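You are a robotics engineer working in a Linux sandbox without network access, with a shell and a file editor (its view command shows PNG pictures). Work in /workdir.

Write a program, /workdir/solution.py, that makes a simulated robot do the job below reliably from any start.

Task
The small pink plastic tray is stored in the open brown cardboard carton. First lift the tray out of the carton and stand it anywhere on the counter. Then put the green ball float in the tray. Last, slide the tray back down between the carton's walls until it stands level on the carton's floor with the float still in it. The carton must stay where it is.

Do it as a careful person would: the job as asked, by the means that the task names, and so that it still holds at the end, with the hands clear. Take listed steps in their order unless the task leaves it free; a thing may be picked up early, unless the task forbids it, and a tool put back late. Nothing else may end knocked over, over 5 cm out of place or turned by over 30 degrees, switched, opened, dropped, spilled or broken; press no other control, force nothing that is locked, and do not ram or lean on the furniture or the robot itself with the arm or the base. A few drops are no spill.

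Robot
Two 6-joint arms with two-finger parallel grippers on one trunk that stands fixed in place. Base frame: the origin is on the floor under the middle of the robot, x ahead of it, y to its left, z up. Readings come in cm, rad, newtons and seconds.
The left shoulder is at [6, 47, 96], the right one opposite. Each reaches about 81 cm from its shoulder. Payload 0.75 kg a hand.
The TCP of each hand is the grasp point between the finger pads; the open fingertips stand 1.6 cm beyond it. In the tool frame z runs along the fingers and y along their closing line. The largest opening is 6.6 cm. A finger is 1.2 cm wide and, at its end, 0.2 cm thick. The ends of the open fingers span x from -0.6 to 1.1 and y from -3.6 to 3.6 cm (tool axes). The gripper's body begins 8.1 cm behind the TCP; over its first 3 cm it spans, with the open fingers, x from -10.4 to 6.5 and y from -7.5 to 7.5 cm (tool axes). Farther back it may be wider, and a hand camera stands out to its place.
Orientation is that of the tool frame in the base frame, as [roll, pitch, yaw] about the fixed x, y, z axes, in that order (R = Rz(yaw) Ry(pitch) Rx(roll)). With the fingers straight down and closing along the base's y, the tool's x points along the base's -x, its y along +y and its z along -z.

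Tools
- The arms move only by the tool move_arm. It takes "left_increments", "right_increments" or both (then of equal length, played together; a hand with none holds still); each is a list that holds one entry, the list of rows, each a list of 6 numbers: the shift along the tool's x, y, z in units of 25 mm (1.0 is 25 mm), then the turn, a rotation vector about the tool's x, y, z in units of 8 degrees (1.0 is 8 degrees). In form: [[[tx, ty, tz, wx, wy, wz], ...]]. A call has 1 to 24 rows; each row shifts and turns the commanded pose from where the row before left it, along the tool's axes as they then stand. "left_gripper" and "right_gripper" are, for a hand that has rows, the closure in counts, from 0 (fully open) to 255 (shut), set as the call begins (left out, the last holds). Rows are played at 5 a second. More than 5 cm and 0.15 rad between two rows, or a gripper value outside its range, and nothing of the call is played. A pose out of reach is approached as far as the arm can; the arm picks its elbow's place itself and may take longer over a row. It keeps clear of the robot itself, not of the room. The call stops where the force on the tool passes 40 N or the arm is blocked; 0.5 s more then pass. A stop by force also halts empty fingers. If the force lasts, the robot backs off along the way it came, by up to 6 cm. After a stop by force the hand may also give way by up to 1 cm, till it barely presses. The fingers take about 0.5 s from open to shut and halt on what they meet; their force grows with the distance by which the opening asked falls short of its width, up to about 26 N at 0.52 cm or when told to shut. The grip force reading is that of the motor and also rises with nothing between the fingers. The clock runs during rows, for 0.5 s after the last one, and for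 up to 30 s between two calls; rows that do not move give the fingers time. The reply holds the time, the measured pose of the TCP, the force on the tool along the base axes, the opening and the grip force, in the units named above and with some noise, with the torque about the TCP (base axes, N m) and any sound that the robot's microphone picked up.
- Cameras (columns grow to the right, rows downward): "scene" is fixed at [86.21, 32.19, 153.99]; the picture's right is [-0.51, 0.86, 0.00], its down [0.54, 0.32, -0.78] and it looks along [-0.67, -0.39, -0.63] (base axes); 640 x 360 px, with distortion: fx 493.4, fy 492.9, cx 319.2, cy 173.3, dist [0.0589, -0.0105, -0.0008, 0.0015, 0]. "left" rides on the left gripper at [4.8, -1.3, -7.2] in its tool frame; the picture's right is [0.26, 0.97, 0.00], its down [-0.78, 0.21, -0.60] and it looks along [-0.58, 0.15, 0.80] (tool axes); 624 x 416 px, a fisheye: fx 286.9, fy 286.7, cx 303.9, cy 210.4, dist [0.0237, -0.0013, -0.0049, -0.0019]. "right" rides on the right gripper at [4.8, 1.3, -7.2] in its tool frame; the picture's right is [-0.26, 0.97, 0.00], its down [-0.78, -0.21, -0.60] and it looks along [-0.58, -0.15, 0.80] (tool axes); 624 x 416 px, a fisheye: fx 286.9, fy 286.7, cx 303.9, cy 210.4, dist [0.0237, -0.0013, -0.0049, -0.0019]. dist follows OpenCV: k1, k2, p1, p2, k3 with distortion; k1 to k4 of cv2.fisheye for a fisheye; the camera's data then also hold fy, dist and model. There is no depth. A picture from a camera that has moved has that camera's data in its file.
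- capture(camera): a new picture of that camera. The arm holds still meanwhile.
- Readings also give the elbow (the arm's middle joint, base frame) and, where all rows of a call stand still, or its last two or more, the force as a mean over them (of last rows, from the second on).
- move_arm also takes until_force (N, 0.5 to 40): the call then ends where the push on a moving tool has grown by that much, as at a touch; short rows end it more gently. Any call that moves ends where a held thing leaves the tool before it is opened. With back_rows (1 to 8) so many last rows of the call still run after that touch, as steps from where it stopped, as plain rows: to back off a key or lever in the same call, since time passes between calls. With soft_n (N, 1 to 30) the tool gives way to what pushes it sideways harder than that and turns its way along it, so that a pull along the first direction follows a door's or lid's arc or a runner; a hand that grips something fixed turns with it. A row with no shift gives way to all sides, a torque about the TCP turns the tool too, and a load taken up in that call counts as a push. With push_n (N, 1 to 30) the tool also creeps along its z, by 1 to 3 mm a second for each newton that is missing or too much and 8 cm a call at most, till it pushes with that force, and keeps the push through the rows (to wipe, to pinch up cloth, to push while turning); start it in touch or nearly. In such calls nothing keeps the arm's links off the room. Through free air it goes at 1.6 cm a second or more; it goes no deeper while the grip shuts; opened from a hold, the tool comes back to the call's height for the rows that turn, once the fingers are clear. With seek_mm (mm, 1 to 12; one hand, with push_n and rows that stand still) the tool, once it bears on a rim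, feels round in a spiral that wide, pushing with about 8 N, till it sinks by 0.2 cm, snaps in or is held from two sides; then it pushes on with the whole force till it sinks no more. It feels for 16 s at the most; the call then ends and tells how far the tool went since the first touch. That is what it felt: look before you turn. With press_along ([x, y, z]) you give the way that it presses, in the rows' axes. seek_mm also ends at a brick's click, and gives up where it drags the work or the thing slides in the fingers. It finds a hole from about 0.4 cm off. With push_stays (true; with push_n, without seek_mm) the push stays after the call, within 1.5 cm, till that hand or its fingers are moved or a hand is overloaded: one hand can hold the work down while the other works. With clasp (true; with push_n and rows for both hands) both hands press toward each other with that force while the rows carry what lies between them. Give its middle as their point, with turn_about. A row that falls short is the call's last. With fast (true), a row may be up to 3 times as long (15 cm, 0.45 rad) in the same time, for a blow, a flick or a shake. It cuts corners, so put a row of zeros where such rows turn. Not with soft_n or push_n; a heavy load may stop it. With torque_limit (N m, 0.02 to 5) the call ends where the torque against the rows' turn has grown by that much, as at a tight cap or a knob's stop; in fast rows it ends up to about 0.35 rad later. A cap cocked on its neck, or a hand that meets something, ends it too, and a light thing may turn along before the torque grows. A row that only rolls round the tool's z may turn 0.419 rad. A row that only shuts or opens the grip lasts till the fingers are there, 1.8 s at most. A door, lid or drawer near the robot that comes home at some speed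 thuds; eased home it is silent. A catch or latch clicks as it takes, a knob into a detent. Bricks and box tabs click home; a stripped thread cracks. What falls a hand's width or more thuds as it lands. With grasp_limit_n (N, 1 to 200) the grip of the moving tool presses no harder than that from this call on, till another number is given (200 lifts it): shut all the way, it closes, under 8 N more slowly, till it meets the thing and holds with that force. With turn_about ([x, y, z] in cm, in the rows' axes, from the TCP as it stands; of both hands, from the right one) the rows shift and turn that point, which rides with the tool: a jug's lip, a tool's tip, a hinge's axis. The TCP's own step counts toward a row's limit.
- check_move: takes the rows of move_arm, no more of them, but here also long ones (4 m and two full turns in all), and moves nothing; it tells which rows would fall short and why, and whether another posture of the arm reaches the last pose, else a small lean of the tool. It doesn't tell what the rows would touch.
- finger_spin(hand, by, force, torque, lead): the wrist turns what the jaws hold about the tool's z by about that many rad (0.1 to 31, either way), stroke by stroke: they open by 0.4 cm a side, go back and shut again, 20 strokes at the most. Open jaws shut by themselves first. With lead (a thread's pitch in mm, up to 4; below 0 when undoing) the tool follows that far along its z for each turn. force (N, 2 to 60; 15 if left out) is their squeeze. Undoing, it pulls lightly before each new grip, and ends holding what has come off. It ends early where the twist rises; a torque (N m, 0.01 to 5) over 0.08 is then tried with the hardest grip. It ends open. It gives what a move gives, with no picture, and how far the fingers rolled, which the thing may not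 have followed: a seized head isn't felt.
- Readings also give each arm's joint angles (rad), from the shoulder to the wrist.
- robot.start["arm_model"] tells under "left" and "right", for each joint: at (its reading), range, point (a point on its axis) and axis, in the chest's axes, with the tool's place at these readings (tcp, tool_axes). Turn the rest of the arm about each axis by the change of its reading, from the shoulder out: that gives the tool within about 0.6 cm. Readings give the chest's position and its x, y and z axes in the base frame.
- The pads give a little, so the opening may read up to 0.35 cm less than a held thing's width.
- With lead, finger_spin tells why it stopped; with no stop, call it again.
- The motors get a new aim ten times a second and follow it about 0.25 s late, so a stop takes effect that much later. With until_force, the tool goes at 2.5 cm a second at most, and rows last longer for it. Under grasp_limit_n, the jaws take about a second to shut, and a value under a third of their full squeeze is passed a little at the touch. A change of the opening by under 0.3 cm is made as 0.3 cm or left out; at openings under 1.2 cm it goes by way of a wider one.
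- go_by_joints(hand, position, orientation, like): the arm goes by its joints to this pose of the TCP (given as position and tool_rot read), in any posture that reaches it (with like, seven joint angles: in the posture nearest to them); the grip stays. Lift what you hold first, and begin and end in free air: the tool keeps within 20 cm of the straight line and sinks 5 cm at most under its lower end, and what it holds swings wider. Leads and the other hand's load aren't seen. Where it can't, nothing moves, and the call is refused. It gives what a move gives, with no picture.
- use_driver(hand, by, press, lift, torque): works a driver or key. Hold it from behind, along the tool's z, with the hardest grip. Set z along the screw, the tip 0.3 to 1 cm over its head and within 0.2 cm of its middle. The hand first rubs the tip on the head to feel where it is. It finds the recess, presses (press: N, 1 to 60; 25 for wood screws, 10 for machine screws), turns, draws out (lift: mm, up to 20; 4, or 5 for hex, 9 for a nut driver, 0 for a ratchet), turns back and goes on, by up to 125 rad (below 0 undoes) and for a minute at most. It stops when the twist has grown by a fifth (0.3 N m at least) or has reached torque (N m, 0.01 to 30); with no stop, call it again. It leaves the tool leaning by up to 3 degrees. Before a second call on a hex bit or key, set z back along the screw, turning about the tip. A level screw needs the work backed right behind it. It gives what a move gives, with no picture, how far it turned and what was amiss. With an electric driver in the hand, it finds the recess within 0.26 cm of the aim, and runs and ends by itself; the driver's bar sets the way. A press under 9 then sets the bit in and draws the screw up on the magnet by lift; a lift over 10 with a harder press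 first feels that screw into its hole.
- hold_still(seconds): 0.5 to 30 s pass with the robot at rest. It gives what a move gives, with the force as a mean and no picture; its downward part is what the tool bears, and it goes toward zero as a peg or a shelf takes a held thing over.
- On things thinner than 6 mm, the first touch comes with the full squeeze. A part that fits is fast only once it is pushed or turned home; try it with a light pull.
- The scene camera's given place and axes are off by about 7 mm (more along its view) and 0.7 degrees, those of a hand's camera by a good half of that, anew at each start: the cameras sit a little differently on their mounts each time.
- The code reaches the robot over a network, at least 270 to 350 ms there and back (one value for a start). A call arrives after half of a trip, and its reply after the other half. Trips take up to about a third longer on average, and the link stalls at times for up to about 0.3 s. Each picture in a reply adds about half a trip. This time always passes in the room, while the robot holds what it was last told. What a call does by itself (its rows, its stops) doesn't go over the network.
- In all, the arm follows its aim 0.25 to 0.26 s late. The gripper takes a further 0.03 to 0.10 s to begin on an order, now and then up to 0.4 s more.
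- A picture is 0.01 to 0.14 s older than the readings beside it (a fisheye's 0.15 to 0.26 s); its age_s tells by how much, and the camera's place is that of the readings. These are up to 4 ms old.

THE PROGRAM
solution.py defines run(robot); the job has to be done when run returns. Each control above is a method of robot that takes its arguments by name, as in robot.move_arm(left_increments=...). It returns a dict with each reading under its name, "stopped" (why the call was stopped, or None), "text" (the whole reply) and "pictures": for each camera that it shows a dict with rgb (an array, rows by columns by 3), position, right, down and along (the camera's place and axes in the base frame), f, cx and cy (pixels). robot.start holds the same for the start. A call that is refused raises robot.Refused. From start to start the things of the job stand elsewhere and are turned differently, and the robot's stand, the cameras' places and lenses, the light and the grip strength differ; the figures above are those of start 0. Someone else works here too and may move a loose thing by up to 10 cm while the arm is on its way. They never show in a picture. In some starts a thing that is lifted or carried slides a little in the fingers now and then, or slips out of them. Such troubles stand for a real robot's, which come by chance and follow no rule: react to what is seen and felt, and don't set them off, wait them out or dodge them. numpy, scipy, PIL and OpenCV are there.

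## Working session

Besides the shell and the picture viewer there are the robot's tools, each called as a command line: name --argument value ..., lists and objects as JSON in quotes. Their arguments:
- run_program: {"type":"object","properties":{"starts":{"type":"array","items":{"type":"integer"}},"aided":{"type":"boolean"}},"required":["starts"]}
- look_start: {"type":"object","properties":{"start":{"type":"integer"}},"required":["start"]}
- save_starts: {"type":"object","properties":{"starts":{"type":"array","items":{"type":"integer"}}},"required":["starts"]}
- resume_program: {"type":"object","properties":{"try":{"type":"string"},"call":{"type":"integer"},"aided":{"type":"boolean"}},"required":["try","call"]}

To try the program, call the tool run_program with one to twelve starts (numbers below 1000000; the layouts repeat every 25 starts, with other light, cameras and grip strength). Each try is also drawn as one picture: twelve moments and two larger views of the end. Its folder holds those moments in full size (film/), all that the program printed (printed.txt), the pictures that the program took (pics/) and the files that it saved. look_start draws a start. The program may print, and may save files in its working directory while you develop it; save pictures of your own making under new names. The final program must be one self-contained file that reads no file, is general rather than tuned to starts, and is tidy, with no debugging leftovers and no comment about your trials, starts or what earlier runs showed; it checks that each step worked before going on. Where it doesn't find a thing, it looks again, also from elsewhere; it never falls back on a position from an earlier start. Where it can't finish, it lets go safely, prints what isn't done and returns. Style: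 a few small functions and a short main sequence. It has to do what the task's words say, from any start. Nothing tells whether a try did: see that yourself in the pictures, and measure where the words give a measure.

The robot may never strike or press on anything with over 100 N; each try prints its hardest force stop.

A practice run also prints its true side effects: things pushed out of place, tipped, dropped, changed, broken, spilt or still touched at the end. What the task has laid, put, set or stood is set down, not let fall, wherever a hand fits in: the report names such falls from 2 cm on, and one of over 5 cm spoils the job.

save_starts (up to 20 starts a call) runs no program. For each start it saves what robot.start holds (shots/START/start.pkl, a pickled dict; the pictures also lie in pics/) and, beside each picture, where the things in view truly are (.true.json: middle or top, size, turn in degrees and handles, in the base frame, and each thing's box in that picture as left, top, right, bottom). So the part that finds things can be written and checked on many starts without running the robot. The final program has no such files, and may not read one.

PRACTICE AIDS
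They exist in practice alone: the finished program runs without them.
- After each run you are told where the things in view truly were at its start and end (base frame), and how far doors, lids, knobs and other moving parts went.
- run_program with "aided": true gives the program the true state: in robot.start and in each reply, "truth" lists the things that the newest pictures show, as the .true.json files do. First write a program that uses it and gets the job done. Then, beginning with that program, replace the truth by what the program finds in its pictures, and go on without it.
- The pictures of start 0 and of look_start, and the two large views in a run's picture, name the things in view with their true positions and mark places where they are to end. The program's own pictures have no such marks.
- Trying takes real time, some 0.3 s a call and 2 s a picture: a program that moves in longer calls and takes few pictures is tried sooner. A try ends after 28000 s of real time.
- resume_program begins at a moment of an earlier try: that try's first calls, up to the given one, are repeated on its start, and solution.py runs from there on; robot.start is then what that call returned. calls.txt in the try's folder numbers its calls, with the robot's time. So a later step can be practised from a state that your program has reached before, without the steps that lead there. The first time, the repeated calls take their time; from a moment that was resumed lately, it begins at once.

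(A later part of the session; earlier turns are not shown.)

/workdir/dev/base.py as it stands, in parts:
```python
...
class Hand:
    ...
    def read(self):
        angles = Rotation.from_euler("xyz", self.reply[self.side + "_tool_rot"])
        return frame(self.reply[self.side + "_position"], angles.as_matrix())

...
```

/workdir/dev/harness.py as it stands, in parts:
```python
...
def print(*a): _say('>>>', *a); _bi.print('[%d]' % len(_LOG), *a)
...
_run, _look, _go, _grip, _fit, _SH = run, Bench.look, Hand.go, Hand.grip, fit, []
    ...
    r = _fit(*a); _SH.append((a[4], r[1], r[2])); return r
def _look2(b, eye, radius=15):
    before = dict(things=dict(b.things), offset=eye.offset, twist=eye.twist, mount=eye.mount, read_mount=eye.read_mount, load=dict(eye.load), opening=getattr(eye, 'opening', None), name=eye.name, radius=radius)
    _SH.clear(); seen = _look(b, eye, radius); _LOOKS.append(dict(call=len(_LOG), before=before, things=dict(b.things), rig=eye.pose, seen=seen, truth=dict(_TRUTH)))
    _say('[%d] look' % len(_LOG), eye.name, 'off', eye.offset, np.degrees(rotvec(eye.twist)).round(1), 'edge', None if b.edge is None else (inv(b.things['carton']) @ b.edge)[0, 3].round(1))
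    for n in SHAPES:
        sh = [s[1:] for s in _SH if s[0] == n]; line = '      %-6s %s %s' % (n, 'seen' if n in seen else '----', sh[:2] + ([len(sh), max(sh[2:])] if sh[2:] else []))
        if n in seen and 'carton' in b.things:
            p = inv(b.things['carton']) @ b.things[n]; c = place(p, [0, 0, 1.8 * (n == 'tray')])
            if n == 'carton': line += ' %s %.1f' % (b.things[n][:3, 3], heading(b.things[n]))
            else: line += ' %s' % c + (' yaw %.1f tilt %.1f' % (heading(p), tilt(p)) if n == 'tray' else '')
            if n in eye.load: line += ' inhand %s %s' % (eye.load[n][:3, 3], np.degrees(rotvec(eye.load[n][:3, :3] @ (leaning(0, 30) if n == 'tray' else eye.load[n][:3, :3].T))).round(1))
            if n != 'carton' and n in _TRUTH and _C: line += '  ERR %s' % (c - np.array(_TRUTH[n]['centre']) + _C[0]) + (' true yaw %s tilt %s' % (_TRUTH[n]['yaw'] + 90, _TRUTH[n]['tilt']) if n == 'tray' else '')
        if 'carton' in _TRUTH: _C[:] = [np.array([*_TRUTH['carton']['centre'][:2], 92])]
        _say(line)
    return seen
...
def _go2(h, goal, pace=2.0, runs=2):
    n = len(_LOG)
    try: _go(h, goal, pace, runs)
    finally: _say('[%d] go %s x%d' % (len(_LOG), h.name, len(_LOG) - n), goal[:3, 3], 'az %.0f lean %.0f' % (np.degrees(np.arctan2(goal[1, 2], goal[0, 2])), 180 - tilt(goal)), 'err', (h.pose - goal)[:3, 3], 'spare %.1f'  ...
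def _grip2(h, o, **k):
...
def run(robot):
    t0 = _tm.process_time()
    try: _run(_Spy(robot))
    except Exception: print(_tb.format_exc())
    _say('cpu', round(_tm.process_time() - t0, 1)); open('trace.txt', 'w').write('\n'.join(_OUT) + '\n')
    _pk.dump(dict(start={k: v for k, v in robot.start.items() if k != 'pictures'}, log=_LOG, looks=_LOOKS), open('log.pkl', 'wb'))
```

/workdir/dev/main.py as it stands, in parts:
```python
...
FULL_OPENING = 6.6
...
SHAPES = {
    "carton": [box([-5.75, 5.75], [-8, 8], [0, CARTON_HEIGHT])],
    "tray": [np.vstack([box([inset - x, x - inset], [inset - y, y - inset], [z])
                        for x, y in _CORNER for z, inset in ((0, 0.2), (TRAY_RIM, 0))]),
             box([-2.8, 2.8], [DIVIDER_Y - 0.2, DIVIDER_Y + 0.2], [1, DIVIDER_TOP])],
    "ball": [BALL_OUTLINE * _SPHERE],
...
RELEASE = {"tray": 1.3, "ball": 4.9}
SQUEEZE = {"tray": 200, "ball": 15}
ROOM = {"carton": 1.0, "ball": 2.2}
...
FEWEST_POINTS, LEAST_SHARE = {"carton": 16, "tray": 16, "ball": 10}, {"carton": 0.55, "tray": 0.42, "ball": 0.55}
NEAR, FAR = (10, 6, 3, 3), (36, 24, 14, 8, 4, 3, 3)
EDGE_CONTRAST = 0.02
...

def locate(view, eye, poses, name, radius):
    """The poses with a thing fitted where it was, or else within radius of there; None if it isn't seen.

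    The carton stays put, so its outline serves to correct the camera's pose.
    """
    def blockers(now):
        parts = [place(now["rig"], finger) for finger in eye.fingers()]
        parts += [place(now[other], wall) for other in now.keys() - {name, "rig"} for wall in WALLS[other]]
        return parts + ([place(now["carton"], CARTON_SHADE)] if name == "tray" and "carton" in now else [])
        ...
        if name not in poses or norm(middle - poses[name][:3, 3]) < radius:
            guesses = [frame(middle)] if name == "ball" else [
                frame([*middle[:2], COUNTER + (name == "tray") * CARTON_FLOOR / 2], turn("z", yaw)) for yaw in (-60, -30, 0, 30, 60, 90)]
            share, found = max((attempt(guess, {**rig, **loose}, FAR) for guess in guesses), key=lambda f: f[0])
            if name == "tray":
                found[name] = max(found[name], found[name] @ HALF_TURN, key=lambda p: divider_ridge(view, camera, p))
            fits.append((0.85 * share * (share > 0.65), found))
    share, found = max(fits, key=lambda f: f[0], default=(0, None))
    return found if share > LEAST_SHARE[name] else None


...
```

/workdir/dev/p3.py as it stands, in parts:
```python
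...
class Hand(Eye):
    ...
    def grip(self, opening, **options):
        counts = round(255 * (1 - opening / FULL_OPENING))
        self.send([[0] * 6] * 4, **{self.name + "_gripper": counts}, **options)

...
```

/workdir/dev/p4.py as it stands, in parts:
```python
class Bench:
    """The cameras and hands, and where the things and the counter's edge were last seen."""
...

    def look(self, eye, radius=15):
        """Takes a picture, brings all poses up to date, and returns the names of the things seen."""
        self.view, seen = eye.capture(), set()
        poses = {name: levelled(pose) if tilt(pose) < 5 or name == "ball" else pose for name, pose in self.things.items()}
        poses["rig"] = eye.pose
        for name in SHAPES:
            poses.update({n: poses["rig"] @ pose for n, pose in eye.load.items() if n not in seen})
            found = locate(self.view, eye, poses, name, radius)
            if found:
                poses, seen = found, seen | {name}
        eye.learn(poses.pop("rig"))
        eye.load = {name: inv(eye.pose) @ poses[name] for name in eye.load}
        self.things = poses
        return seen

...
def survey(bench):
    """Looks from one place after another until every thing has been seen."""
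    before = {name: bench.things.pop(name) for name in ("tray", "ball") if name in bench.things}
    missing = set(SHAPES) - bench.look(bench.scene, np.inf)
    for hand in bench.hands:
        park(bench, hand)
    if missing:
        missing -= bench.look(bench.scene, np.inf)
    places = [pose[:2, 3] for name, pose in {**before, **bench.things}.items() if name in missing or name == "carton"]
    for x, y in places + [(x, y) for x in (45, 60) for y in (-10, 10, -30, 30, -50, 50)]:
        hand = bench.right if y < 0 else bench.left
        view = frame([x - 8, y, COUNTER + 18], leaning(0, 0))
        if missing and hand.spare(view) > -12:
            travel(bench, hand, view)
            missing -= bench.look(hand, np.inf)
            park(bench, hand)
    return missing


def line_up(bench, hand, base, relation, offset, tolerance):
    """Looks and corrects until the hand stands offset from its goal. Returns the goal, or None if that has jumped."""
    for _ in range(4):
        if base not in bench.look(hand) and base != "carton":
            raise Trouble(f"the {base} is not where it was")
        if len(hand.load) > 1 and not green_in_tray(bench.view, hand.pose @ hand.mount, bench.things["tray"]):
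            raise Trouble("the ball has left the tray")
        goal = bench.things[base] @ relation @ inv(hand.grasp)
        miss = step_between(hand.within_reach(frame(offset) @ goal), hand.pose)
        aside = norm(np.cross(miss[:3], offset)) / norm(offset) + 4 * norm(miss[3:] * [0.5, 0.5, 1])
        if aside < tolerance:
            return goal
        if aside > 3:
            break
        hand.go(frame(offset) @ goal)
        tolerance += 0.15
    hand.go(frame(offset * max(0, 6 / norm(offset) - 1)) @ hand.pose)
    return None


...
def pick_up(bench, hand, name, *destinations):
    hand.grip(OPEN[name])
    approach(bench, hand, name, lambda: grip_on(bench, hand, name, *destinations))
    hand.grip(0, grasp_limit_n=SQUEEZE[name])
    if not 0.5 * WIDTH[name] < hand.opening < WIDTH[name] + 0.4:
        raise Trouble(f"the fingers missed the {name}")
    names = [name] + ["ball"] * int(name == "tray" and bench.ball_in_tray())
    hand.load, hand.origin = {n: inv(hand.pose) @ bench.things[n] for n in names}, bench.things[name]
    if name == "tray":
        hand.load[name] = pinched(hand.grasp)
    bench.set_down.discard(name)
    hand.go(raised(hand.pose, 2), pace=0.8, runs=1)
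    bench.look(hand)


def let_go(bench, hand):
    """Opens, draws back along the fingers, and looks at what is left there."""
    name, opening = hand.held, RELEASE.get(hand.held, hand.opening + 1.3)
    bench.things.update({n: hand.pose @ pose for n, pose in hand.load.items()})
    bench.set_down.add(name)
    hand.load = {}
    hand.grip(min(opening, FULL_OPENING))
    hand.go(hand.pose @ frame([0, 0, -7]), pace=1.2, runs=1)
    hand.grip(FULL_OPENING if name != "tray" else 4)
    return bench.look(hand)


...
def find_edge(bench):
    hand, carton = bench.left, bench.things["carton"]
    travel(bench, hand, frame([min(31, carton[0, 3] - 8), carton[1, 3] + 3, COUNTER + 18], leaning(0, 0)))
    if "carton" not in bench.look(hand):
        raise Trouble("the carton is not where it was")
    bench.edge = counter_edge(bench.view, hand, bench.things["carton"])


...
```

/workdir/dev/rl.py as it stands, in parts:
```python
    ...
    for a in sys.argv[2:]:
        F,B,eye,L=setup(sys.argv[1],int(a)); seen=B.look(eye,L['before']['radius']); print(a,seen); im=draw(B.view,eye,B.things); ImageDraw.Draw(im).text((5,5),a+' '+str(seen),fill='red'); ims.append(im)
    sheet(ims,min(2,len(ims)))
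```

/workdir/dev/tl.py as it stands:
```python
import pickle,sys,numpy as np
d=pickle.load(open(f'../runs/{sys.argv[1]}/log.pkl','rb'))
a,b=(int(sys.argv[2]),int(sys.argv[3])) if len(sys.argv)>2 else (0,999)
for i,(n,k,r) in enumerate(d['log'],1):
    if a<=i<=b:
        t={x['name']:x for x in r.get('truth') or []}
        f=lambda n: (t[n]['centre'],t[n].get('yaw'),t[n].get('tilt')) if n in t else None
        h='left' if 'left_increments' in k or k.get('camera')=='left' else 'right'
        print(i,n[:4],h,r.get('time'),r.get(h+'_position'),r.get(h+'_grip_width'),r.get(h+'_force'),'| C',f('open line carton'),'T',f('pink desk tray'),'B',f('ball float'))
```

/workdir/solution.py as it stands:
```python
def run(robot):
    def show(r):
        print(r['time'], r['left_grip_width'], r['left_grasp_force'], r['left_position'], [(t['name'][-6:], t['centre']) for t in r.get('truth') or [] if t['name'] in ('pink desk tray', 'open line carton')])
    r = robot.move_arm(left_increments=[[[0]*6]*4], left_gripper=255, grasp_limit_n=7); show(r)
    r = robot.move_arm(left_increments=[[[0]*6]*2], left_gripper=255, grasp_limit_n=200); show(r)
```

```bash
cd /workdir/dev; python - <<'E'
s=open('p2.py').read()
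s=s.replace('def locate(view, eye, poses, name, radius):','def locate(view, eye, poses, name, radius, least):')
s=s.replace('return found if share > LEAST_SHARE[name] else None','return found if share > least else None')
open('p2.py','w').write(s)
s=open('p4.py').read()
s=s.replace('''    def look(self, eye, radius=15):
        """Takes a picture, brings all poses up to date, and returns the names of the things seen."""
''','''    def look(self, eye, *wanted, radius=15):
        """Takes a picture, brings all poses up to date, and returns the names of the things seen.

        A thing that is not being looked for has to show clearly to count as seen.
        """
''')
s=s.replace('''            found = locate(self.view, eye, poses, name, radius)
''','''            least = LEAST_SHARE[name] if name in ("carton", *wanted, *eye.load) else CLEAR_SHARE
            found = locate(self.view, eye, poses, name, radius, least)
''')
s=s.replace('bench.look(bench.scene, np.inf)','bench.look(bench.scene, *SHAPES, radius=np.inf)')
s=s.replace('bench.look(hand, np.inf)','bench.look(hand, *missing, radius=np.inf)')
s=s.replace('if base not in bench.look(hand) and','if base not in bench.look(hand, base) and')
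s=s.replace('''    hand.grip(0, grasp_limit_n=SQUEEZE[name])
''','''    for squeeze in (TOUCH, SQUEEZE[name]):
        hand.grip(0, grasp_limit_n=squeeze)
''')
s=s.replace('''    name, opening = hand.held, RELEASE.get(hand.held, hand.opening + 1.3)
    bench.things.update({n: hand.pose @ pose for n, pose in hand.load.items()})
    bench.set_down.add(name)
    hand.load = {}
''','''    name, load, opening = hand.held, hand.load, RELEASE.get(hand.held, hand.opening + 1.3)
    bench.things.update({n: hand.pose @ pose for n, pose in load.items()})
    bench.set_down.add(name)
    hand.load = {}
''')
s=s.replace('''    hand.grip(FULL_OPENING if name != "tray" else 4)
    return bench.look(hand)''','''    hand.grip(FULL_OPENING if name != "tray" else 4)
    return bench.look(hand, "tray", *load)''')
s=s.replace('''    if "carton" not in bench.look(hand):''','''    if "carton" not in bench.look(hand, "tray"):''')
open('p4.py','w').write(s)
s=open('p1.py').read()
s=s.replace('''SQUEEZE = {"tray": 200, "ball": 15}''','''TOUCH, SQUEEZE = 7, {"tray": 200, "ball": 15}''')
s=s.replace('''NEAR, FAR = (10''','''CLEAR_SHARE = 0.78
NEAR, FAR = (10''')
open('p1.py','w').write(s)
s=open('harness.py').read()
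s=s.replace("def _look2(b, eye, radius=15):","def _look2(b, eye, *wanted, radius=15):").replace("radius=radius)\n","radius=radius, wanted=wanted)\n").replace("seen = _look(b, eye, radius)","seen = _look(b, eye, *wanted, radius=radius)")
s=s.replace("    try: _go(h, goal, pace, runs)\n","    try: _go(h, goal, pace, runs); _STATES[len(_LOG)] = _state(_B[0])\n")
s=s.replace("_C = []\n","""_C, _B, _STATES, _init = [], [], {}, Bench.__init__
def _init2(b, robot): _init(b, robot); _B[:] = [b]
Bench.__init__ = _init2
def _state(b):
    d = {k: v for k, v in vars(b).items() if k not in ('scene', 'left', 'right', 'hands', 'view')}
    return _pk.dumps((d, {n: {k: v for k, v in vars(getattr(b, n)).items() if k != 'robot'} for n in ('scene', 'left', 'right')}))
""")
s=s.replace("log=_LOG, looks=_LOOKS)","log=_LOG, looks=_LOOKS, states=_STATES)")
open('harness.py','w').write(s)
s=open('rl.py').read()
s=s.replace("B.look(eye,L['before']['radius'])","B.look(eye,*L['before'].get('wanted',SHAPES),radius=L['before']['radius'])")
open('rl.py','w').write(s)
E
cat > build.sh <<'E'
cd /workdir/dev; cat p1.py p2.py p3.py p4.py > main.py; cat main.py harness.py > ../solution.py; python -m py_compile ../solution.py
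E
sh build.sh; grep -n "look(" p4.py; cat replay.py
```

```text
10:    def look(self, eye, *wanted, radius=15):
151:    missing = set(SHAPES) - bench.look(bench.scene, *SHAPES, radius=np.inf)
155:        missing -= bench.look(bench.scene, *SHAPES, radius=np.inf)
162:            missing -= bench.look(hand, *missing, radius=np.inf)
170:        if base not in bench.look(hand, base) and base != "carton":
222:    bench.look(hand)
234:    return bench.look(hand, "tray", *load)
248:    if "carton" not in bench.look(hand, "tray"):
import json,glob,pickle,numpy as np
from PIL import Image
def loadpic(path):
    d=json.load(open(path[:-4]+'.json')); d={k:(np.array(v) if isinstance(v,list) else v) for k,v in d.items()}; d['rgb']=np.array(Image.open(path).convert('RGB')); return d
class Fake:
    def __init__(s,run):
        s.run=run; D=pickle.load(open(run+'/log.pkl','rb')); s.D=D; s.start=dict(D['start'],pictures={c:loadpic(f'{run}/pics/000_{c}.png') for c in('left','right','scene')}); s.next=None
    def capture(s,camera):
        caps=[i+1 for i,l in enumerate(s.D['log']) if l[0]=='capture']; files=[f for f in sorted(glob.glob(s.run+'/pics/*.png'),key=lambda f:int(f.split('/')[-1].split('_')[0])) if '/000_' not in f]
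        assert len(caps)==len(files),(len(caps),len(files)); f=files[caps.index(s.next)]; assert camera in f
        return {'pictures':{camera:loadpic(f)}}
```

run_program --starts '[6,22,23,14,5,13,15,16]' --aided true

```text
start 6: the program ran to its end; ended at 150 s after 81 calls; force stops 0; side effects: none; picture: runs/013_start6/film.png
truly, at the start (base frame, cm): pink desk tray middle [45.9, 12.0, 94.2], turned -90.0 degrees; glass counter top [81.5, 0.0, 92.0], turned -90.0 degrees; ball float middle [48.1, -4.5, 94.1], turned 70.0 degrees; line carton top [45.9, 12.0, 92.4], turned 0.0 degrees; open line carton middle [45.9, 12.0, 94.7], turned 0.0 degrees
truly, at the end (base frame, cm): pink desk tray middle [46.2, 11.9, 94.2], turned -90.0 degrees; ball float middle [46.1, 9.9, 94.9], turned 15.0 degrees; line carton top [45.9, 12.0, 92.4], turned 0.0 degrees; open line carton middle [45.9, 12.0, 94.7], turned 0.0 degrees; steel washer dish middle [73.0, -35.0, 92.7], turned -90.0 degrees
[81] Done: the tray stands in the carton with the ball in it.

start 22: the program ran to its end; ended at 293 s after 150 calls; force stops 0; side effects: ball float on the floor; picture: runs/013_start22/film.png
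truly, at the start (base frame, cm): pink desk tray middle [44.9, 7.0, 94.2], turned -90.0 degrees; glass counter top [81.5, -5.0, 92.0], turned -90.0 degrees; ball float middle [48.6, -10.7, 94.1], turned 16.0 degrees; line carton top [44.9, 7.0, 92.4], turned 0.0 degrees; open line carton middle [44.9, 7.0, 94.7], turned 0.0 degrees
truly, at the end (base frame, cm): pink desk tray middle [43.4, -10.1, 93.8], turned -100.0 degrees; glass counter top [81.5, -5.0, 92.0], turned -90.0 degrees; ball float middle [23.5, -48.6, 2.1], turned 6.0 degrees; line carton top [44.9, 7.0, 92.4], turned 0.0 degrees; open line carton middle [44.9, 7.0, 94.7], turned 0.0 degrees
[77] TEXT ['heard: thud']
[80] Trouble: the ball has left the tray.
[150] The ball cannot be found.
[150] Not done: the tray is not back in the carton with the ball in it.

start 23: the program ran to its end; ended at 153 s after 87 calls; force stops 0; side effects: none; picture: runs/013_start23/film.png
truly, at the start (base frame, cm): pink desk tray middle [38.3, 7.0, 94.2], turned -90.0 degrees; glass counter top [76.5, -5.0, 92.0], turned -90.0 degrees; ball float middle [43.2, -11.4, 94.1], turned 31.0 degrees; line carton top [38.3, 7.0, 92.4], turned 0.0 degrees; open line carton middle [38.3, 7.0, 94.7], turned 0.0 degrees
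truly, at the end (base frame, cm): pink desk tray middle [38.5, 6.8, 94.2], turned -90.0 degrees; ball float middle [38.2, 5.0, 94.9], turned 7.0 degrees; line carton top [38.3, 7.0, 92.4], turned 0.0 degrees; open line carton middle [38.3, 7.0, 94.7], turned 0.0 degrees; steel washer dish middle [68.0, -40.0, 92.7], turned -90.0 degrees
[87] Done: the tray stands in the carton with the ball in it.

start 14: the program ran to its end; ended at 176 s after 99 calls; force stops 1, the hardest at 40 N; side effects: none; picture: runs/013_start14/film.png
truly, at the start (base frame, cm): pink desk tray middle [36.2, 12.0, 94.2], turned -90.0 degrees; glass counter top [76.5, 0.0, 92.0], turned -90.0 degrees; ball float middle [43.5, -3.9, 94.1], turned -40.0 degrees; line carton top [36.2, 12.0, 92.4], turned 0.0 degrees; open line carton middle [36.2, 12.0, 94.7], turned 0.0 degrees
truly, at the end (base frame, cm): pink desk tray middle [36.3, 11.7, 94.2], turned -90.0 degrees; ball float middle [36.3, 9.6, 94.9], turned -67.0 degrees; line carton top [36.2, 12.0, 92.4], turned 0.0 degrees; open line carton middle [36.2, 12.0, 94.7], turned 0.0 degrees; steel washer dish middle [68.0, -35.0, 92.7], turned -90.0 degrees
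[45] STOPPED stopped in row 4 (left hand): the force on the tool passed its limit at 40 N (the readings are from after the 
[99] Done: the tray stands in the carton with the ball in it.

start 5: the program ran to its end; ended at 172 s after 98 calls; force stops 0; side effects: none; picture: runs/013_start5/film.png
truly, at the start (base frame, cm): pink desk tray middle [42.9, 12.0, 94.2], turned -90.0 degrees; glass counter top [81.5, 0.0, 92.0], turned -90.0 degrees; ball float middle [48.4, -4.0, 94.1], turned 63.0 degrees; line carton top [42.9, 12.0, 92.4], turned 0.0 degrees; open line carton middle [42.9, 12.0, 94.7], turned 0.0 degrees
truly, at the end (base frame, cm): pink desk tray middle [42.9, 11.8, 94.2], turned -90.0 degrees; ball float middle [42.6, 9.6, 94.9], turned 14.0 degrees; line carton top [42.9, 12.0, 92.4], turned 0.0 degrees; open line carton middle [42.9, 12.0, 94.7], turned 0.0 degrees; steel washer dish middle [73.0, -35.0, 92.7], turned -90.0 degrees
[98] Done: the tray stands in the carton with the ball in it.

start 13: the program ran to its end; ended at 151 s after 88 calls; force stops 0; side effects: none; picture: runs/013_start13/film.png
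truly, at the start (base frame, cm): pink desk tray middle [44.0, 12.0, 94.2], turned -90.0 degrees; glass counter top [76.5, 0.0, 92.0], turned -90.0 degrees; ball float middle [49.9, -3.6, 94.1], turned -163.0 degrees; line carton top [44.0, 12.0, 92.4], turned 0.0 degrees; open line carton middle [44.0, 12.0, 94.7], turned 0.0 degrees; toothbrush middle [66.0, -58.0, 92.8], turned -93.0 degrees
truly, at the end (base frame, cm): pink desk tray middle [43.9, 11.5, 94.2], turned -91.0 degrees; glass counter top [76.5, 0.0, 92.0], turned -90.0 degrees; ball float middle [43.6, 9.6, 94.9], turned 125.0 degrees; line carton top [44.0, 12.0, 92.4], turned 0.0 degrees; open line carton middle [44.0, 12.0, 94.7], turned 0.0 degrees; steel washer dish middle [68.0, -35.0, 92.7], turned -90.0 degrees
[88] Done: the tray stands in the carton with the ball in it.

start 15: the program ran to its end; ended at 155 s after 87 calls; force stops 0; side effects: none; picture: runs/013_start15/film.png
truly, at the start (base frame, cm): pink desk tray middle [37.2, 12.0, 94.2], turned -90.0 degrees; glass counter top [76.5, 0.0, 92.0], turned -90.0 degrees; ball float middle [44.5, -6.6, 94.1], turned 26.0 degrees; line carton top [37.2, 12.0, 92.4], turned 0.0 degrees; open line carton middle [37.2, 12.0, 94.7], turned 0.0 degrees; toothbrush middle [66.0, -58.0, 92.8], turned -93.0 degrees
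truly, at the end (base frame, cm): pink desk tray middle [37.3, 11.6, 94.2], turned -91.0 degrees; ball float middle [36.8, 9.6, 94.9], turned -18.0 degrees; line carton top [37.2, 12.0, 92.4], turned 0.0 degrees; open line carton middle [37.2, 12.0, 94.7], turned 0.0 degrees; steel washer dish middle [68.0, -35.0, 92.7], turned -90.0 degrees
[87] Done: the tray stands in the carton with the ball in it.

start 16: the program ran to its end; ended at 189 s after 113 calls; force stops 0; side effects: none; picture: runs/013_start16/film.png
truly, at the start (base frame, cm): pink desk tray middle [36.5, 17.0, 94.2], turned -90.0 degrees; glass counter top [76.5, 5.0, 92.0], turned -90.0 degrees; ball float middle [44.9, 1.7, 94.1], turned -70.0 degrees; line carton top [36.5, 17.0, 92.4], turned 0.0 degrees; open line carton middle [36.5, 17.0, 94.7], turned 0.0 degrees; toothbrush middle [66.0, -53.0, 92.8], turned -93.0 degrees
truly, at the end (base frame, cm): pink desk tray middle [36.6, 16.6, 94.2], turned -90.0 degrees; glass counter top [76.5, 5.0, 92.0], turned -90.0 degrees; ball float middle [36.4, 16.6, 94.9], turned -86.0 degrees; line carton top [36.5, 17.0, 92.4], turned 0.0 degrees; open line carton middle [36.5, 17.0, 94.7], turned 0.0 degrees; steel washer dish middle [68.0, -30.0, 92.7], turned -90.0 degrees; toothbrush middle [66.0, -53.0, 92.8], turned -93.0 degrees
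[76] Trouble: the fingers missed the tray.
[113] Done: the tray stands in the carton with the ball in it.
```

```bash
cd /workdir/dev; python tl.py 013_start22 66 82 | cut -c1-240; sed -n '/== return_tray/,/Trouble/p' ../runs/013_start22/trace.txt | cut -c1-200
```

```text
66 capt left None None None None | C ([44.9, 7.0, 94.7], 0.0, 0) T ([43.2, -10.0, 93.8], -100.0, 0) B ([42.8, -11.9, 94.5], -45.0, 0)
67 move left 128.2 [41.47, -5.3, 97.39] 1.38 [13.7, -29.2, 2.4] | C ([44.9, 7.0, 94.7], 0.0, 0) T ([43.2, -10.0, 93.8], -100.0, 0) B ([42.8, -11.9, 94.5], -45.0, 0)
68 move left 129.4 [41.52, -5.41, 98.54] 1.38 [1.2, -1.4, -7.7] | C ([44.9, 7.0, 94.7], 0.0, 0) T ([43.2, -10.0, 93.8], -100.0, 0) B ([42.8, -11.9, 94.5], -45.0, 0)
69 capt left None None None None | C ([44.9, 7.0, 94.7], 0.0, 0) T ([43.2, -10.0, 93.8], -100.0, 0) B ([42.8, -11.9, 94.5], -45.0, 0)
70 move left 132.4 [43.37, -5.79, 95.73] 1.38 [-12.2, 23.3, -2.1] | C ([44.9, 7.0, 94.7], 0.0, 0) T ([43.2, -10.0, 93.8], -100.0, 0) B ([42.8, -11.9, 94.5], -45.0, 0)
71 move left 133.7 [43.77, -5.69, 95.5] 1.38 [-11.3, 20.9, -2.0] | C ([44.9, 7.0, 94.7], 0.0, 0) T ([43.2, -10.0, 93.8], -100.0, 0) B ([42.8, -11.9, 94.5], -45.0, 0)
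72 move left 136.0 [43.84, -5.68, 95.48] 0.34 [-11.3, 22.4, -1.0] | C ([44.9, 7.0, 94.7], 0.0, 0) T ([43.2, -9.9, 93.8], -100.0, 0) B ([42.9, -11.8, 94.6], -45.0, 0)
73 move left 137.7 [43.87, -5.66, 95.48] 0.28 [-5.3, 12.5, -0.3] | C ([44.9, 7.0, 94.7], 0.0, 0) T ([43.3, -9.9, 93.8], -100.0, 0) B ([42.9, -11.8, 94.6], -45.0, 0)
74 move left 139.1 [43.67, -5.72, 97.21] 0.28 [-14.3, 27.6, -5.5] | C ([44.9, 7.0, 94.7], 0.0, 0) T ([43.0, -9.9, 95.5], -100.0, 1) B ([42.7, -11.8, 96.3], -45.0, 1)
75 capt left None None None None | C ([44.9, 7.0, 94.7], 0.0, 0) T ([43.0, -9.9, 95.5], -100.0, 1) B ([42.7, -11.8, 96.3], -45.0, 1)
76 move left 142.3 [43.74, -5.84, 102.07] 0.32 [11.5, -20.7, 1.1] | C ([44.9, 7.0, 94.7], 0.0, 0) T ([43.0, -10.1, 100.5], -102.0, 6) B ([39.8, -12.1, 104.0], -35.0, 73)
77 move left 143.6 [43.62, -5.85, 102.2] 0.28 [11.7, -24.1, 1.5] | C ([44.9, 7.0, 94.7], 0.0, 0) T ([42.9, -10.1, 100.6], -103.0, 6) B ([20.1, -10.6, 6.7], 7.0, 117)
78 move left 146.3 [45.82, 11.22, 103.41] 0.28 [10.8, -16.4, 2.6] | C ([44.9, 7.0, 94.7], 0.0, 0) T ([46.1, 6.9, 101.7], -89.0, 5) B ([44.2, -60.0, 2.1], -101.0, 115)
79 move left 147.5 [45.66, 11.13, 102.75] 0.28 [-1.5, 0.0, 5.0] | C ([44.9, 7.0, 94.7], 0.0, 0) T ([45.9, 6.9, 101.0], -90.0, 4) B ([19.3, -64.8, 2.1], 178.0, 103)
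80 capt left None None None None | C ([44.9, 7.0, 94.7], 0.0, 0) T ([45.9, 6.9, 101.0], -90.0, 4) B ([14.6, -60.5, 2.1], -86.0, 64)
81 move left 151.2 [43.97, -5.98, 102.52] 0.28 [-12.9, 27.0, -7.4] | C ([44.9, 7.0, 94.7], 0.0, 0) T ([43.3, -10.3, 100.9], -103.0, 7) B ([26.3, -48.0, 2.1], -15.0, 54)
82 move left 153.7 [44.02, -6.1, 95.81] 0.28 [-4.7, 6.1, 6.2] | C ([44.9, 7.0, 94.7], 0.0, 0) T ([43.4, -10.3, 94.0], -101.0, 4) B ([23.5, -48.6, 2.1], 6.0, 50)
== return_tray
== pick_up tray
[61] grip left 1.4 -> 1.38
== approach tray
[62] go left x1 [ 36.91  -4.51 102.61] az -11 lean 38 err [-0.    0.01  0.22] spare 2.5 open 1.38
[63] look left off [-1.34  0.21 -0.07] [ 0.1  0.4 -1.1] edge -8.0
      carton seen [(190, 196)] [43.94  7.3  92.  ] 0.3
      tray   seen [(164, 174)] [ -1.75 -17.18   1.84] yaw -10.3 tilt 0.5  ERR [-0.05 -0.18  0.04] true yaw -10.0 tilt 0
      ball   seen [(73, 73)] [ -2.07 -19.16   2.59]  ERR [ 0.03 -0.26  0.09]
[65] go left x2 [40.22 -5.1  98.11] az -11 lean 38 err [ 0.18 -0.02  0.29] spare 2.4 open 1.38
[66] look left off [-1.25  0.23 -0.07] [ 0.2  0.6 -1.2] edge -8.0
      carton seen [(102, 137), (102, 137), 8, (27, 110)] [43.94  7.3  92.  ] 0.3
      tray   seen [(187, 206)] [ -1.74 -17.19   1.82] yaw -10.6 tilt 0.5  ERR [-0.04 -0.19  0.02] true yaw -10.0 tilt 0
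      ball   seen [(81, 88)] [ -2.09 -19.2    2.6 ]  ERR [ 0.01 -0.3   0.1 ]
[68] go left x2 [40.25 -5.1  98.08] az -11 lean 38 err [ 0.02 -0.08  0.39] spare 2.6 open 1.38
[69] look left off [-1.26  0.23 -0.06] [ 0.2  0.6 -1.2] edge -8.0
      carton seen [(108, 141), (108, 141), 8, (30, 113)] [43.94  7.3  92.  ] 0.3
      tray   seen [(181, 202)] [ -1.74 -17.21   1.85] yaw -10.4 tilt 0.4  ERR [-0.04 -0.21  0.05] true yaw -10.0 tilt 0
      ball   seen [(83, 87)] [ -2.08 -19.21   2.63]  ERR [ 0.02 -0.31  0.13]
[71] go left x2 [42.32 -5.52 95.34] az -11 lean 38 err [0.19 0.06 0.1 ] spare 2.1 open 1.38
[72] grip left 0 -> 0.34
[73] grip left 0 -> 0.28
[74] go left x1 [42.61 -5.43 97.42] az -10 lean 38 err [-0.2  -0.06 -0.27] spare 1.4 open 0.28
[75] look left off [-1.19  0.25 -0.06] [ 0.2  0.9 -1.3] edge -8.0
      carton seen [(71, 101), (71, 101)] [43.94  7.3  92.  ] 0.3
      tray   seen [(133, 159), (133, 159)] [ -1.94 -17.     3.64] yaw -10.1 tilt 1.7 inhand [ 1.76 -4.26  2.75] [-0.   8.7 -0. ]  ERR [-0.04 -0.1   0.14] true yaw -10.0 tilt 1
      ball   seen [(52, 62), (53, 61)] [ -2.16 -19.16   4.35] inhand [ 0.08 -6.42  0.88] [0. 0. 0.]  ERR [ 0.04 -0.36  0.05]
== approach carton
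>>> TEXT ['heard: thud']
[77] go left x2 [ 42.52  -5.46 102.5 ] az -10 lean 37 err [-0.09 -0.14 -0.36] spare -0.4 open 0.28
[79] go left x2 [ 44.58  11.31 102.5 ] az 0 lean 39 err [-0.11  0.07  0.19] spare 10.4 open 0.28
[80] look left off [-1.19  0.33 -0.01] [-0.3  0.5 -1.6] edge -8.0
      carton seen [(36, 36)] [43.94  7.3  92.  ] 0.3
      tray   seen [(119, 161), (121, 161)] [ 0.87 -0.07  9.11] yaw 0.3 tilt 0.3 inhand [ 1.92 -4.25  2.78] [-0.1  8.7  0. ]  ERR [-0.13  0.03  0.11] true yaw 0.0 tilt 4
      ball   ---- [(20, 81), (21, 79)]
>>> Trouble: the ball has left the tray.
```

```bash
cd /workdir/dev; sed -n '/== return_tray/,/Trouble/p' ../runs/013_start16/trace.txt | head -30 | cut -c1-200; python tl.py 013_start16 72 78 | cut -c1-240; echo; grep -n -B8 -A8 STOPPED ../runs/013_start14/trace.txt | cut -c1-200
```

```text
== return_tray
== pick_up tray
[68] grip left 1.4 -> 1.4
== approach tray
[69] go left x1 [ 33.31  -8.76 102.4 ] az 3 lean 38 err [-0.05  0.13 -0.11] spare -2.2 open 1.4
[70] look left off [0.12 0.51 0.4 ] [ 0.5 -0.1  0.8] edge -4.6
      carton seen [(54, 54)] [37.11 17.68 92.  ] -0.2
      tray   seen [(146, 183), (146, 183), 8, (156, 177)] [  2.32 -22.01   1.85] yaw -176.6 tilt 0.5  ERR [-0.08 -0.31  0.05] true yaw 3.0 tilt 0
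      ball   seen [(75, 75)] [  2.15 -21.98   2.66]  ERR [-0.15 -0.28  0.16]
[71] go left x1 [36.67 -8.81 98.08] az 4 lean 38 err [-0.22 -0.13 -0.15] spare -2.1 open 1.4
[72] look left off [0.13 0.5  0.39] [ 0.8 -0.   0.8] edge -4.6
      carton seen [(31, 31)] [37.11 17.68 92.  ] -0.2
      tray   seen [(133, 198), (134, 198), 8, (119, 161)] [  2.27 -22.03   1.92] yaw -177.2 tilt 0.2  ERR [-0.13 -0.33  0.12] true yaw 3.0 tilt 0
      ball   seen [(39, 39)] [  2.14 -21.91   2.71]  ERR [-0.16 -0.21  0.21]
[74] go left x2 [38.75 -8.71 95.44] az 3 lean 38 err [ 0.    0.19 -0.42] spare -1.8 open 1.4
[75] grip left 0 -> 0.0
[76] grip left 0 -> 0.0
>>> Trouble: the fingers missed the tray.
== return_tray
== pick_up tray
[87] grip left 1.4 -> 1.43
== approach tray
[88] go left x1 [ 33.63  -0.36 103.52] az 3 lean 30 err [-0.03 -0.23 -0.26] spare 3.5 open 1.43
[89] look left off [0.33 0.62 0.31] [ 0.3 -0.2  0.9] edge -4.6
      carton seen [(147, 147)] [37.11 17.68 92.  ] -0.2
      tray   seen [(185, 208)] [  1.84 -21.83   1.83] yaw 2.3 tilt 0.4  ERR [-0.06 -0.23  0.03] true yaw 2.0 tilt 0
      ball   seen [(72, 78)] [  1.85 -21.9    2.57]  ERR [ 0.05 -0.3   0.07]
[91] go left x2 [ 33.65  -0.06 103.22] az 2 lean 30 err [ 0.1   0.05 -0.18] spare 3.8 open 1.43
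[92] look left off [0.36 0.6  0.29] [ 0.2 -0.2  0.9] edge -4.6
      carton seen [(144, 144)] [37.11 17.68 92.  ] -0.2
72 capt left None None None None | C ([36.5, 17.0, 94.7], 0.0, 0) T ([38.9, -4.7, 93.8], -87.0, 0) B ([38.8, -4.7, 94.5], -83.0, 0)
73 move left 122.8 [38.7, -9.24, 95.42] 1.4 [-7.4, 15.9, 0.9] | C ([36.5, 17.0, 94.7], 0.0, 0) T ([38.9, -4.7, 93.8], -87.0, 0) B ([38.8, -4.7, 94.5], -83.0, 0)
74 move left 124.1 [38.62, -9.02, 94.64] 1.4 [-8.8, 27.2, -3.6] | C ([36.5, 17.0, 94.7], 0.0, 0) T ([38.9, -4.7, 93.8], -87.0, 0) B ([38.8, -4.7, 94.5], -83.0, 0)
75 move left 126.1 [38.58, -8.96, 94.55] 0.0 [-5.8, 19.7, -2.2] | C ([36.5, 17.0, 94.7], 0.0, 0) T ([38.9, -4.7, 93.8], -87.0, 0) B ([38.8, -4.7, 94.5], -83.0, 0)
76 move left 127.7 [38.57, -8.97, 94.54] 0.0 [-5.2, 18.2, -0.5] | C ([36.5, 17.0, 94.7], 0.0, 0) T ([38.9, -4.7, 93.8], -87.0, 0) B ([38.8, -4.7, 94.5], -83.0, 0)
77 move left 130.1 [38.55, -8.95, 94.65] 1.3 [5.3, -14.3, 4.3] | C ([36.5, 17.0, 94.7], 0.0, 0) T ([38.9, -4.7, 93.8], -87.0, 0) B ([38.8, -4.7, 94.5], -83.0, 0)
78 move left 132.1 [34.07, -8.52, 99.4] 1.3 [10.2, -32.7, 2.5] | C ([36.5, 17.0, 94.7], 0.0, 0) T ([38.4, -4.6, 93.8], -88.0, 0) B ([38.3, -4.6, 94.5], -84.0, 0)

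75-      ball   ---- [(0, 0), (0, 0)]
76-== approach carton
77-[42] go left x1 [ 35.37  15.83 102.5 ] az 1 lean 22 err [ 0.03 -0.07 -0.08] spare 14.7 open 0.29
78-[43] go left x1 [ 42.23  -2.79 102.5 ] az -30 lean 22 err [-0.01 -0.21 -0.03] spare 0.3 open 0.29
79-[44] look left off [-0.72 -0.39  0.12] [ 3.1  0.2 -3. ] edge -3.8
80-      carton seen [(39, 39)] [35.8  11.49 92.  ] -0.1
81-      tray   seen [(163, 189)] [  4.85 -18.41   8.97] yaw -31.7 tilt 3.0 inhand [ 1.03 -4.32  3.23] [-0.  -8.  -0.1]  ERR [ 0.15 -0.11 -0.03] true yaw -32.0 tilt 3
82-      ball   seen [(11, 14), (11, 14), 3, (12, 15)] [  7.64 -42.09   1.95]  ERR [ 0.44 -0.49 -0.25]
83:>>> STOPPED stopped in row 4 (left hand): the force on the tool passed its limit at 40 N (the readings are from after the 
84-[47] go left x3 [42.13 -2.72 96.59] az -30 lean 22 err [ 0.08  0.18 -1.03] spare 2.2 open 0.29
85-[48] look left off [-0.69 -0.39  0.02] [ 4.3  1.  -3.3] edge -3.8
86-      carton seen [(70, 86), (70, 86), 8, (13, 72)] [35.8  11.49 92.  ] -0.1
87-      tray   seen [(155, 187), (155, 187)] [  4.58 -17.89   1.89] yaw -29.7 tilt 2.0 inhand [ 1.01 -4.33  3.21] [ 0.  -8.  -0.1]  ERR [ 0.08 -0.09 -0.01] true yaw -30.0 tilt 2
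88-      ball   ---- [(38, 66), (39, 67), 3, (43, 70)]
89-[49] go left x1 [42.12 -2.71 95.06] az -30 lean 22 err [0.1  0.01 0.31] spare 2.8 open 0.29
90-== let_go
91-[50] grip left 1.3 -> 1.28
```

```bash
cd /workdir/dev; cat > mkrep.py <<'E'
"""mkrep.py RUN FROM TO [python statement editing calls]: replays calls FROM+1..TO with their pauses"""
import pickle,sys,re,numpy as np
run,a,b=sys.argv[1],int(sys.argv[2]),int(sys.argv[3])
d=pickle.load(open(f'../runs/{run}/log.pkl','rb'))
calls={i:[n,{k:(np.array(v).tolist() if k.endswith('increments') else v) for k,v in kw.items()}] for i,(n,kw,r) in enumerate(d['log'],1) if a<i<=b}
for s in sys.argv[4:]: exec(s)
open('../solution.py','w').write(f'''
import time
CALLS={[(i,*c) for i,c in sorted(calls.items())]!r}
def run(robot):
    for i,n,k in CALLS:
        if n=='sleep': time.sleep(k); continue
        r=getattr(robot,n)(**k)
        t={{x['name']:x for x in r.get('truth') or []}}
        f=lambda n:(t[n]['centre'],t[n].get('tilt')) if n in t else None
        if n!='capture': print(i,r.get('time'),r.get('left_position'),r.get('left_grip_width'),r.get('left_grasp_force'),'T',f('pink desk tray'),'B',f('ball float'),(r['stopped'] or '')[:50])
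''')
E
sed -n 72,78p ../runs/013_start22/calls.txt; python - <<'E'
import pickle
for run,rng in (('013_start22',range(72,80)),('011_start11',range(72,77))):
    d=pickle.load(open(f'/workdir/runs/{run}/log.pkl','rb'))
    for i in rng:
        n,k,r=d['log'][i-1]; print(run,i,n,len(k.get('left_increments',[[]])[0]),r.get('time'),r.get('left_grip_width'),r.get('left_grasp_force'))
E
python mkrep.py 013_start22 72 79 "calls[73][1]['grasp_limit_n']=7"
```

```text
72 136.0 s move_arm
73 137.7 s move_arm
74 139.1 s move_arm
75 139.5 s capture
76 142.3 s move_arm
77 143.6 s move_arm
78 146.3 s move_arm
013_start22 72 move_arm 4 136.0 0.34 8.5
013_start22 73 move_arm 4 137.7 0.28 32.7
013_start22 74 move_arm 3 139.1 0.28 32.6
013_start22 75 capture 0 None None None
013_start22 76 move_arm 4 142.3 0.32 32.2
013_start22 77 move_arm 2 143.6 0.28 33.0
013_start22 78 move_arm 9 146.3 0.28 33.5
013_start22 79 move_arm 2 147.5 0.28 32.9
011_start11 72 move_arm 4 134.2 0.29 29.4
011_start11 73 move_arm 3 135.6 0.29 28.7
011_start11 74 capture 0 None None None
011_start11 75 move_arm 5 139.0 0.29 29.1
011_start11 76 move_arm 8 142.0 0.0 22.9
```

resume_program --try "runs/013_start22" --call 72 --aided true

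```text
start 22: the program ran to its end; ended at 148 s after 7 calls; force stops 0; side effects: ball float on the floor; pink box is still touched; picture: runs/014_start22/film.png
truly, at the start (base frame, cm): pink desk tray middle [44.9, 7.0, 94.2], turned -90.0 degrees; glass counter top [81.5, -5.0, 92.0], turned -90.0 degrees; ball float middle [48.6, -10.7, 94.1], turned 16.0 degrees; line carton top [44.9, 7.0, 92.4], turned 0.0 degrees; open line carton middle [44.9, 7.0, 94.7], turned 0.0 degrees
truly, at the end (base frame, cm): pink desk tray middle [46.1, 7.0, 100.4], turned -90.0 degrees; ball float middle [-27.5, -91.2, 2.1], turned 161.0 degrees; line carton top [44.9, 7.0, 92.4], turned 0.0 degrees; open line carton middle [44.9, 7.0, 94.7], turned 0.0 degrees; steel washer dish middle [73.0, -40.0, 92.7], turned -90.0 degrees
73 137.7 [43.84, -5.69, 95.48] 0.34 8.8 T ([43.2, -9.9, 93.8], 0) B ([42.9, -11.8, 94.6], 0) 
74 139.1 [43.67, -5.71, 97.21] 0.34 8.6 T ([43.0, -9.9, 95.5], 1) B ([42.7, -11.8, 96.3], 1) 
76 142.2 [43.72, -5.83, 102.13] 0.32 7.7 T ([43.1, -10.2, 100.0], 10) B ([14.8, -11.8, 7.5], 50) 
77 143.4 [43.66, -5.79, 102.24] 0.34 8.8 T ([43.1, -10.1, 100.1], 11) B ([-17.9, -57.9, 2.1], 134) 
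78 146.1 [45.86, 11.27, 103.45] 0.34 8.5 T ([46.2, 7.0, 101.3], 10) B ([-25.5, -89.2, 2.1], 139) 
79 147.3 [45.75, 11.24, 102.66] 0.34 8.9 T ([46.1, 7.0, 100.4], 9) B ([-27.7, -91.9, 2.1], 53)
```

```bash
cd /workdir/dev; python - <<'E'
import pickle,numpy as np
np.set_printoptions(precision=2,suppress=True,linewidth=200)
d=pickle.load(open(f'/workdir/runs/013_start22/log.pkl','rb'))
for i in (73,74,76,77,78):
    n,k,r=d['log'][i-1]; print(i,np.array(k['left_increments'][0])[:4]*[2.5,2.5,2.5,8,8,8],r['left_joint angles'],r['left_tool_rot'])
E
python mkrep.py 013_start22 72 76 "
R=np.array(calls.pop(76)[1]['left_increments'][0])
calls[75.5]=['hold_still',{'seconds':6}]
for j in range(8): calls[76+j/10]=['move_arm',{'left_increments':[[(R[j//2]/2).tolist()]]}]
"
```

```text
73 [[0. 0. 0. 0. 0. 0.]
 [0. 0. 0. 0. 0. 0.]
 [0. 0. 0. 0. 0. 0.]
 [0. 0. 0. 0. 0. 0.]] [1.103, 0.867, 0.0, 0.696, -0.569, 1.201, 1.019] [3.12, 0.674, 2.943]
74 [[-0.33 -0.04 -0.52  0.15  0.24 -0.11]
 [-0.33 -0.04 -0.52  0.15  0.24 -0.1 ]
 [-0.41  0.   -0.52  0.01  0.    0.01]] [1.103, 0.874, 0.0, 0.62, -0.543, 1.262, 0.974] [3.122, 0.66, 2.941]
76 [[-1.34  0.06 -1.79  1.43 -1.28 -0.29]
 [-1.89 -0.15 -2.18  2.04 -1.9  -0.78]
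 [-0.82  0.05 -1.04  0.6  -0.6  -0.01]
 [-0.83  0.04 -1.03  0.61 -0.6  -0.01]] [1.103, 0.822, 0.0, 0.574, -0.539, 1.274, 0.925] [-3.107, 0.711, 2.943]
77 [[0.05 0.05 0.01 0.11 0.05 0.23]
 [0.06 0.05 0.   0.11 0.05 0.23]] [1.103, 0.819, 0.0, 0.576, -0.532, 1.274, 0.915] [-3.11, 0.709, 2.932]
78 [[-0.03  1.94 -0.24 -1.3  -0.16 -1.08]
 [-0.02  1.95 -0.19 -1.28 -0.16 -1.05]
 [ 0.02  1.89 -0.15 -1.12  0.07 -0.85]
 [-0.02  1.9  -0.11 -1.12  0.07 -0.85]] [0.927, 0.319, 0.0, 1.384, -0.634, 1.066, 1.126] [3.131, 0.703, 3.13]
```

resume_program --try "runs/013_start22" --call 72 --aided true

```text
start 22: the program ran to its end; ended at 156 s after 12 calls; force stops 0; side effects: pink box is still touched; picture: runs/015_start22/film.png
truly, at the start (base frame, cm): pink desk tray middle [44.9, 7.0, 94.2], turned -90.0 degrees; glass counter top [81.5, -5.0, 92.0], turned -90.0 degrees; ball float middle [48.6, -10.7, 94.1], turned 16.0 degrees; line carton top [44.9, 7.0, 92.4], turned 0.0 degrees; open line carton middle [44.9, 7.0, 94.7], turned 0.0 degrees
truly, at the end (base frame, cm): pink desk tray middle [42.9, -10.0, 100.7], turned -103.0 degrees; ball float middle [34.7, -9.5, 91.8], turned 135.0 degrees; line carton top [44.9, 7.0, 92.4], turned 0.0 degrees; open line carton middle [44.9, 7.0, 94.7], turned 0.0 degrees; steel washer dish middle [73.0, -40.0, 92.7], turned -90.0 degrees
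73 137.7 [43.87, -5.67, 95.48] 0.28 33.4 T ([43.3, -9.9, 93.8], 0) B ([42.9, -11.8, 94.6], 0) 
74 139.1 [43.68, -5.72, 97.2] 0.28 33.0 T ([43.0, -9.9, 95.5], 1) B ([42.7, -11.8, 96.3], 1) 
75.5 146.7 [43.72, -5.74, 97.17] 0.28 32.6 T ([43.1, -9.9, 95.5], 1) B ([42.7, -11.9, 96.2], 1) 
76.0 147.7 [43.71, -5.69, 97.25] 0.28 33.3 T ([43.0, -9.9, 95.5], 1) B ([42.7, -11.8, 96.3], 1) 
76.1 148.8 [43.7, -5.69, 96.91] 0.28 33.1 T ([43.0, -9.9, 95.2], 1) B ([42.7, -11.8, 95.9], 1) 
76.2 149.8 [43.72, -5.81, 98.09] 0.28 32.9 T ([43.0, -10.0, 96.5], 0) B ([42.7, -12.0, 97.2], 0) 
76.3 151.0 [43.77, -5.87, 99.11] 0.28 33.1 T ([43.0, -10.1, 97.5], 1) B ([42.6, -12.0, 98.3], 1) 
76.4 152.0 [43.76, -5.93, 100.08] 0.28 32.9 T ([43.0, -10.2, 98.5], 2) B ([42.6, -12.1, 99.3], 2) 
76.5 153.2 [43.74, -5.89, 100.78] 0.28 32.9 T ([43.0, -10.1, 99.3], 2) B ([42.6, -12.0, 100.1], 2) 
76.6 154.5 [43.75, -5.76, 101.29] 0.28 33.0 T ([43.0, -10.0, 99.8], 2) B ([42.6, -11.9, 100.6], 2) 
76.7 155.8 [43.67, -5.75, 102.28] 0.3 32.9 T ([42.9, -10.0, 100.7], 6) B ([39.3, -11.6, 103.7], 92)
```

```bash
cd /workdir/dev; python mkrep.py 013_start22 72 79 "
from scipy.spatial.transform import Rotation as Ro
Rt=Ro.from_euler('xyz',[3.122, 0.66, 2.941]).as_matrix()
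w=Rt.T@np.array([-np.cos(.17),np.sin(.17),0])
calls[75.5]=['move_arm',{'left_increments':[[[0,0,0,*(w*2/8).tolist()]]*6+[[0]*6]*8]}]
calls[75.6]=['move_arm',{'left_increments':[[[0,0,0,*(-w*1/8).tolist()]]*8+[[0]*6]*2]}]
"
```

```text
(no output)
```

resume_program --try "runs/013_start22" --call 72 --aided true

```text
start 22: the program ran to its end; ended at 153 s after 9 calls; force stops 0; side effects: pink box is still touched; ball float does not stay where it was left; pink box does not stay where it was left; picture: runs/016_start22/film.png
truly, at the start (base frame, cm): pink desk tray middle [44.9, 7.0, 94.2], turned -90.0 degrees; glass counter top [81.5, -5.0, 92.0], turned -90.0 degrees; ball float middle [48.6, -10.7, 94.1], turned 16.0 degrees; line carton top [44.9, 7.0, 92.4], turned 0.0 degrees; open line carton middle [44.9, 7.0, 94.7], turned 0.0 degrees
truly, at the end (base frame, cm): pink desk tray middle [45.9, 7.3, 100.0], turned -90.0 degrees; ball float middle [45.9, 5.4, 100.8], turned -35.0 degrees; line carton top [44.9, 7.0, 92.4], turned 0.0 degrees; open line carton middle [44.9, 7.0, 94.7], turned 0.0 degrees; steel washer dish middle [73.0, -40.0, 92.7], turned -90.0 degrees
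73 137.7 [43.87, -5.67, 95.48] 0.28 33.4 T ([43.3, -9.9, 93.8], 0) B ([42.9, -11.8, 94.6], 0) 
74 139.1 [43.68, -5.72, 97.2] 0.28 33.0 T ([43.0, -9.9, 95.5], 1) B ([42.7, -11.8, 96.3], 1) 
75.5 143.5 [43.81, -5.66, 95.75] 0.28 32.7 T ([43.2, -10.1, 94.9], 10) B ([42.9, -11.8, 95.9], 10) 
75.6 146.3 [43.81, -5.52, 97.17] 0.28 33.2 T ([43.2, -9.8, 95.8], 4) B ([42.9, -11.7, 96.7], 4) 
76 147.9 [43.78, -5.3, 101.84] 0.28 33.2 T ([43.0, -9.7, 100.7], 7) B ([42.6, -11.5, 101.6], 7) 
77 149.2 [43.68, -5.2, 102.28] 0.28 32.4 T ([42.9, -9.5, 101.1], 7) B ([42.5, -11.3, 102.1], 7) 
78 151.8 [45.82, 11.79, 102.24] 0.28 33.4 T ([46.1, 7.4, 101.0], 5) B ([46.1, 5.5, 101.9], 5) 
79 153.1 [45.67, 11.64, 101.29] 0.28 32.6 T ([45.9, 7.3, 100.0], 4) B ([45.9, 5.4, 100.9], 4)
```

```bash
cd /workdir/dev; sed -i "s/r.get('left_position'),r.get('left_grip_width')/r.get('left_position'),r.get('left_tool_rot'),r.get('left_force'),r.get('left_grip_width')/; s/(t\[n\]\['centre'\],t\[n\].get('tilt'))/(t[n]['centre'],t[n].get('yaw'),t[n].get('tilt'))/" mkrep.py; python mkrep.py 013_start22 72 76 "
R=np.array(calls.pop(76)[1]['left_increments'][0])
calls[76]=['move_arm',{'left_increments':[[R[0].tolist(),R[1].tolist(),R[2].tolist()]]}]
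for j in range(1,8): calls[76+j/10]=['move_arm',{'left_increments':[[(R[3]/5).tolist()]]}]
"
```

```text
(no output)
```

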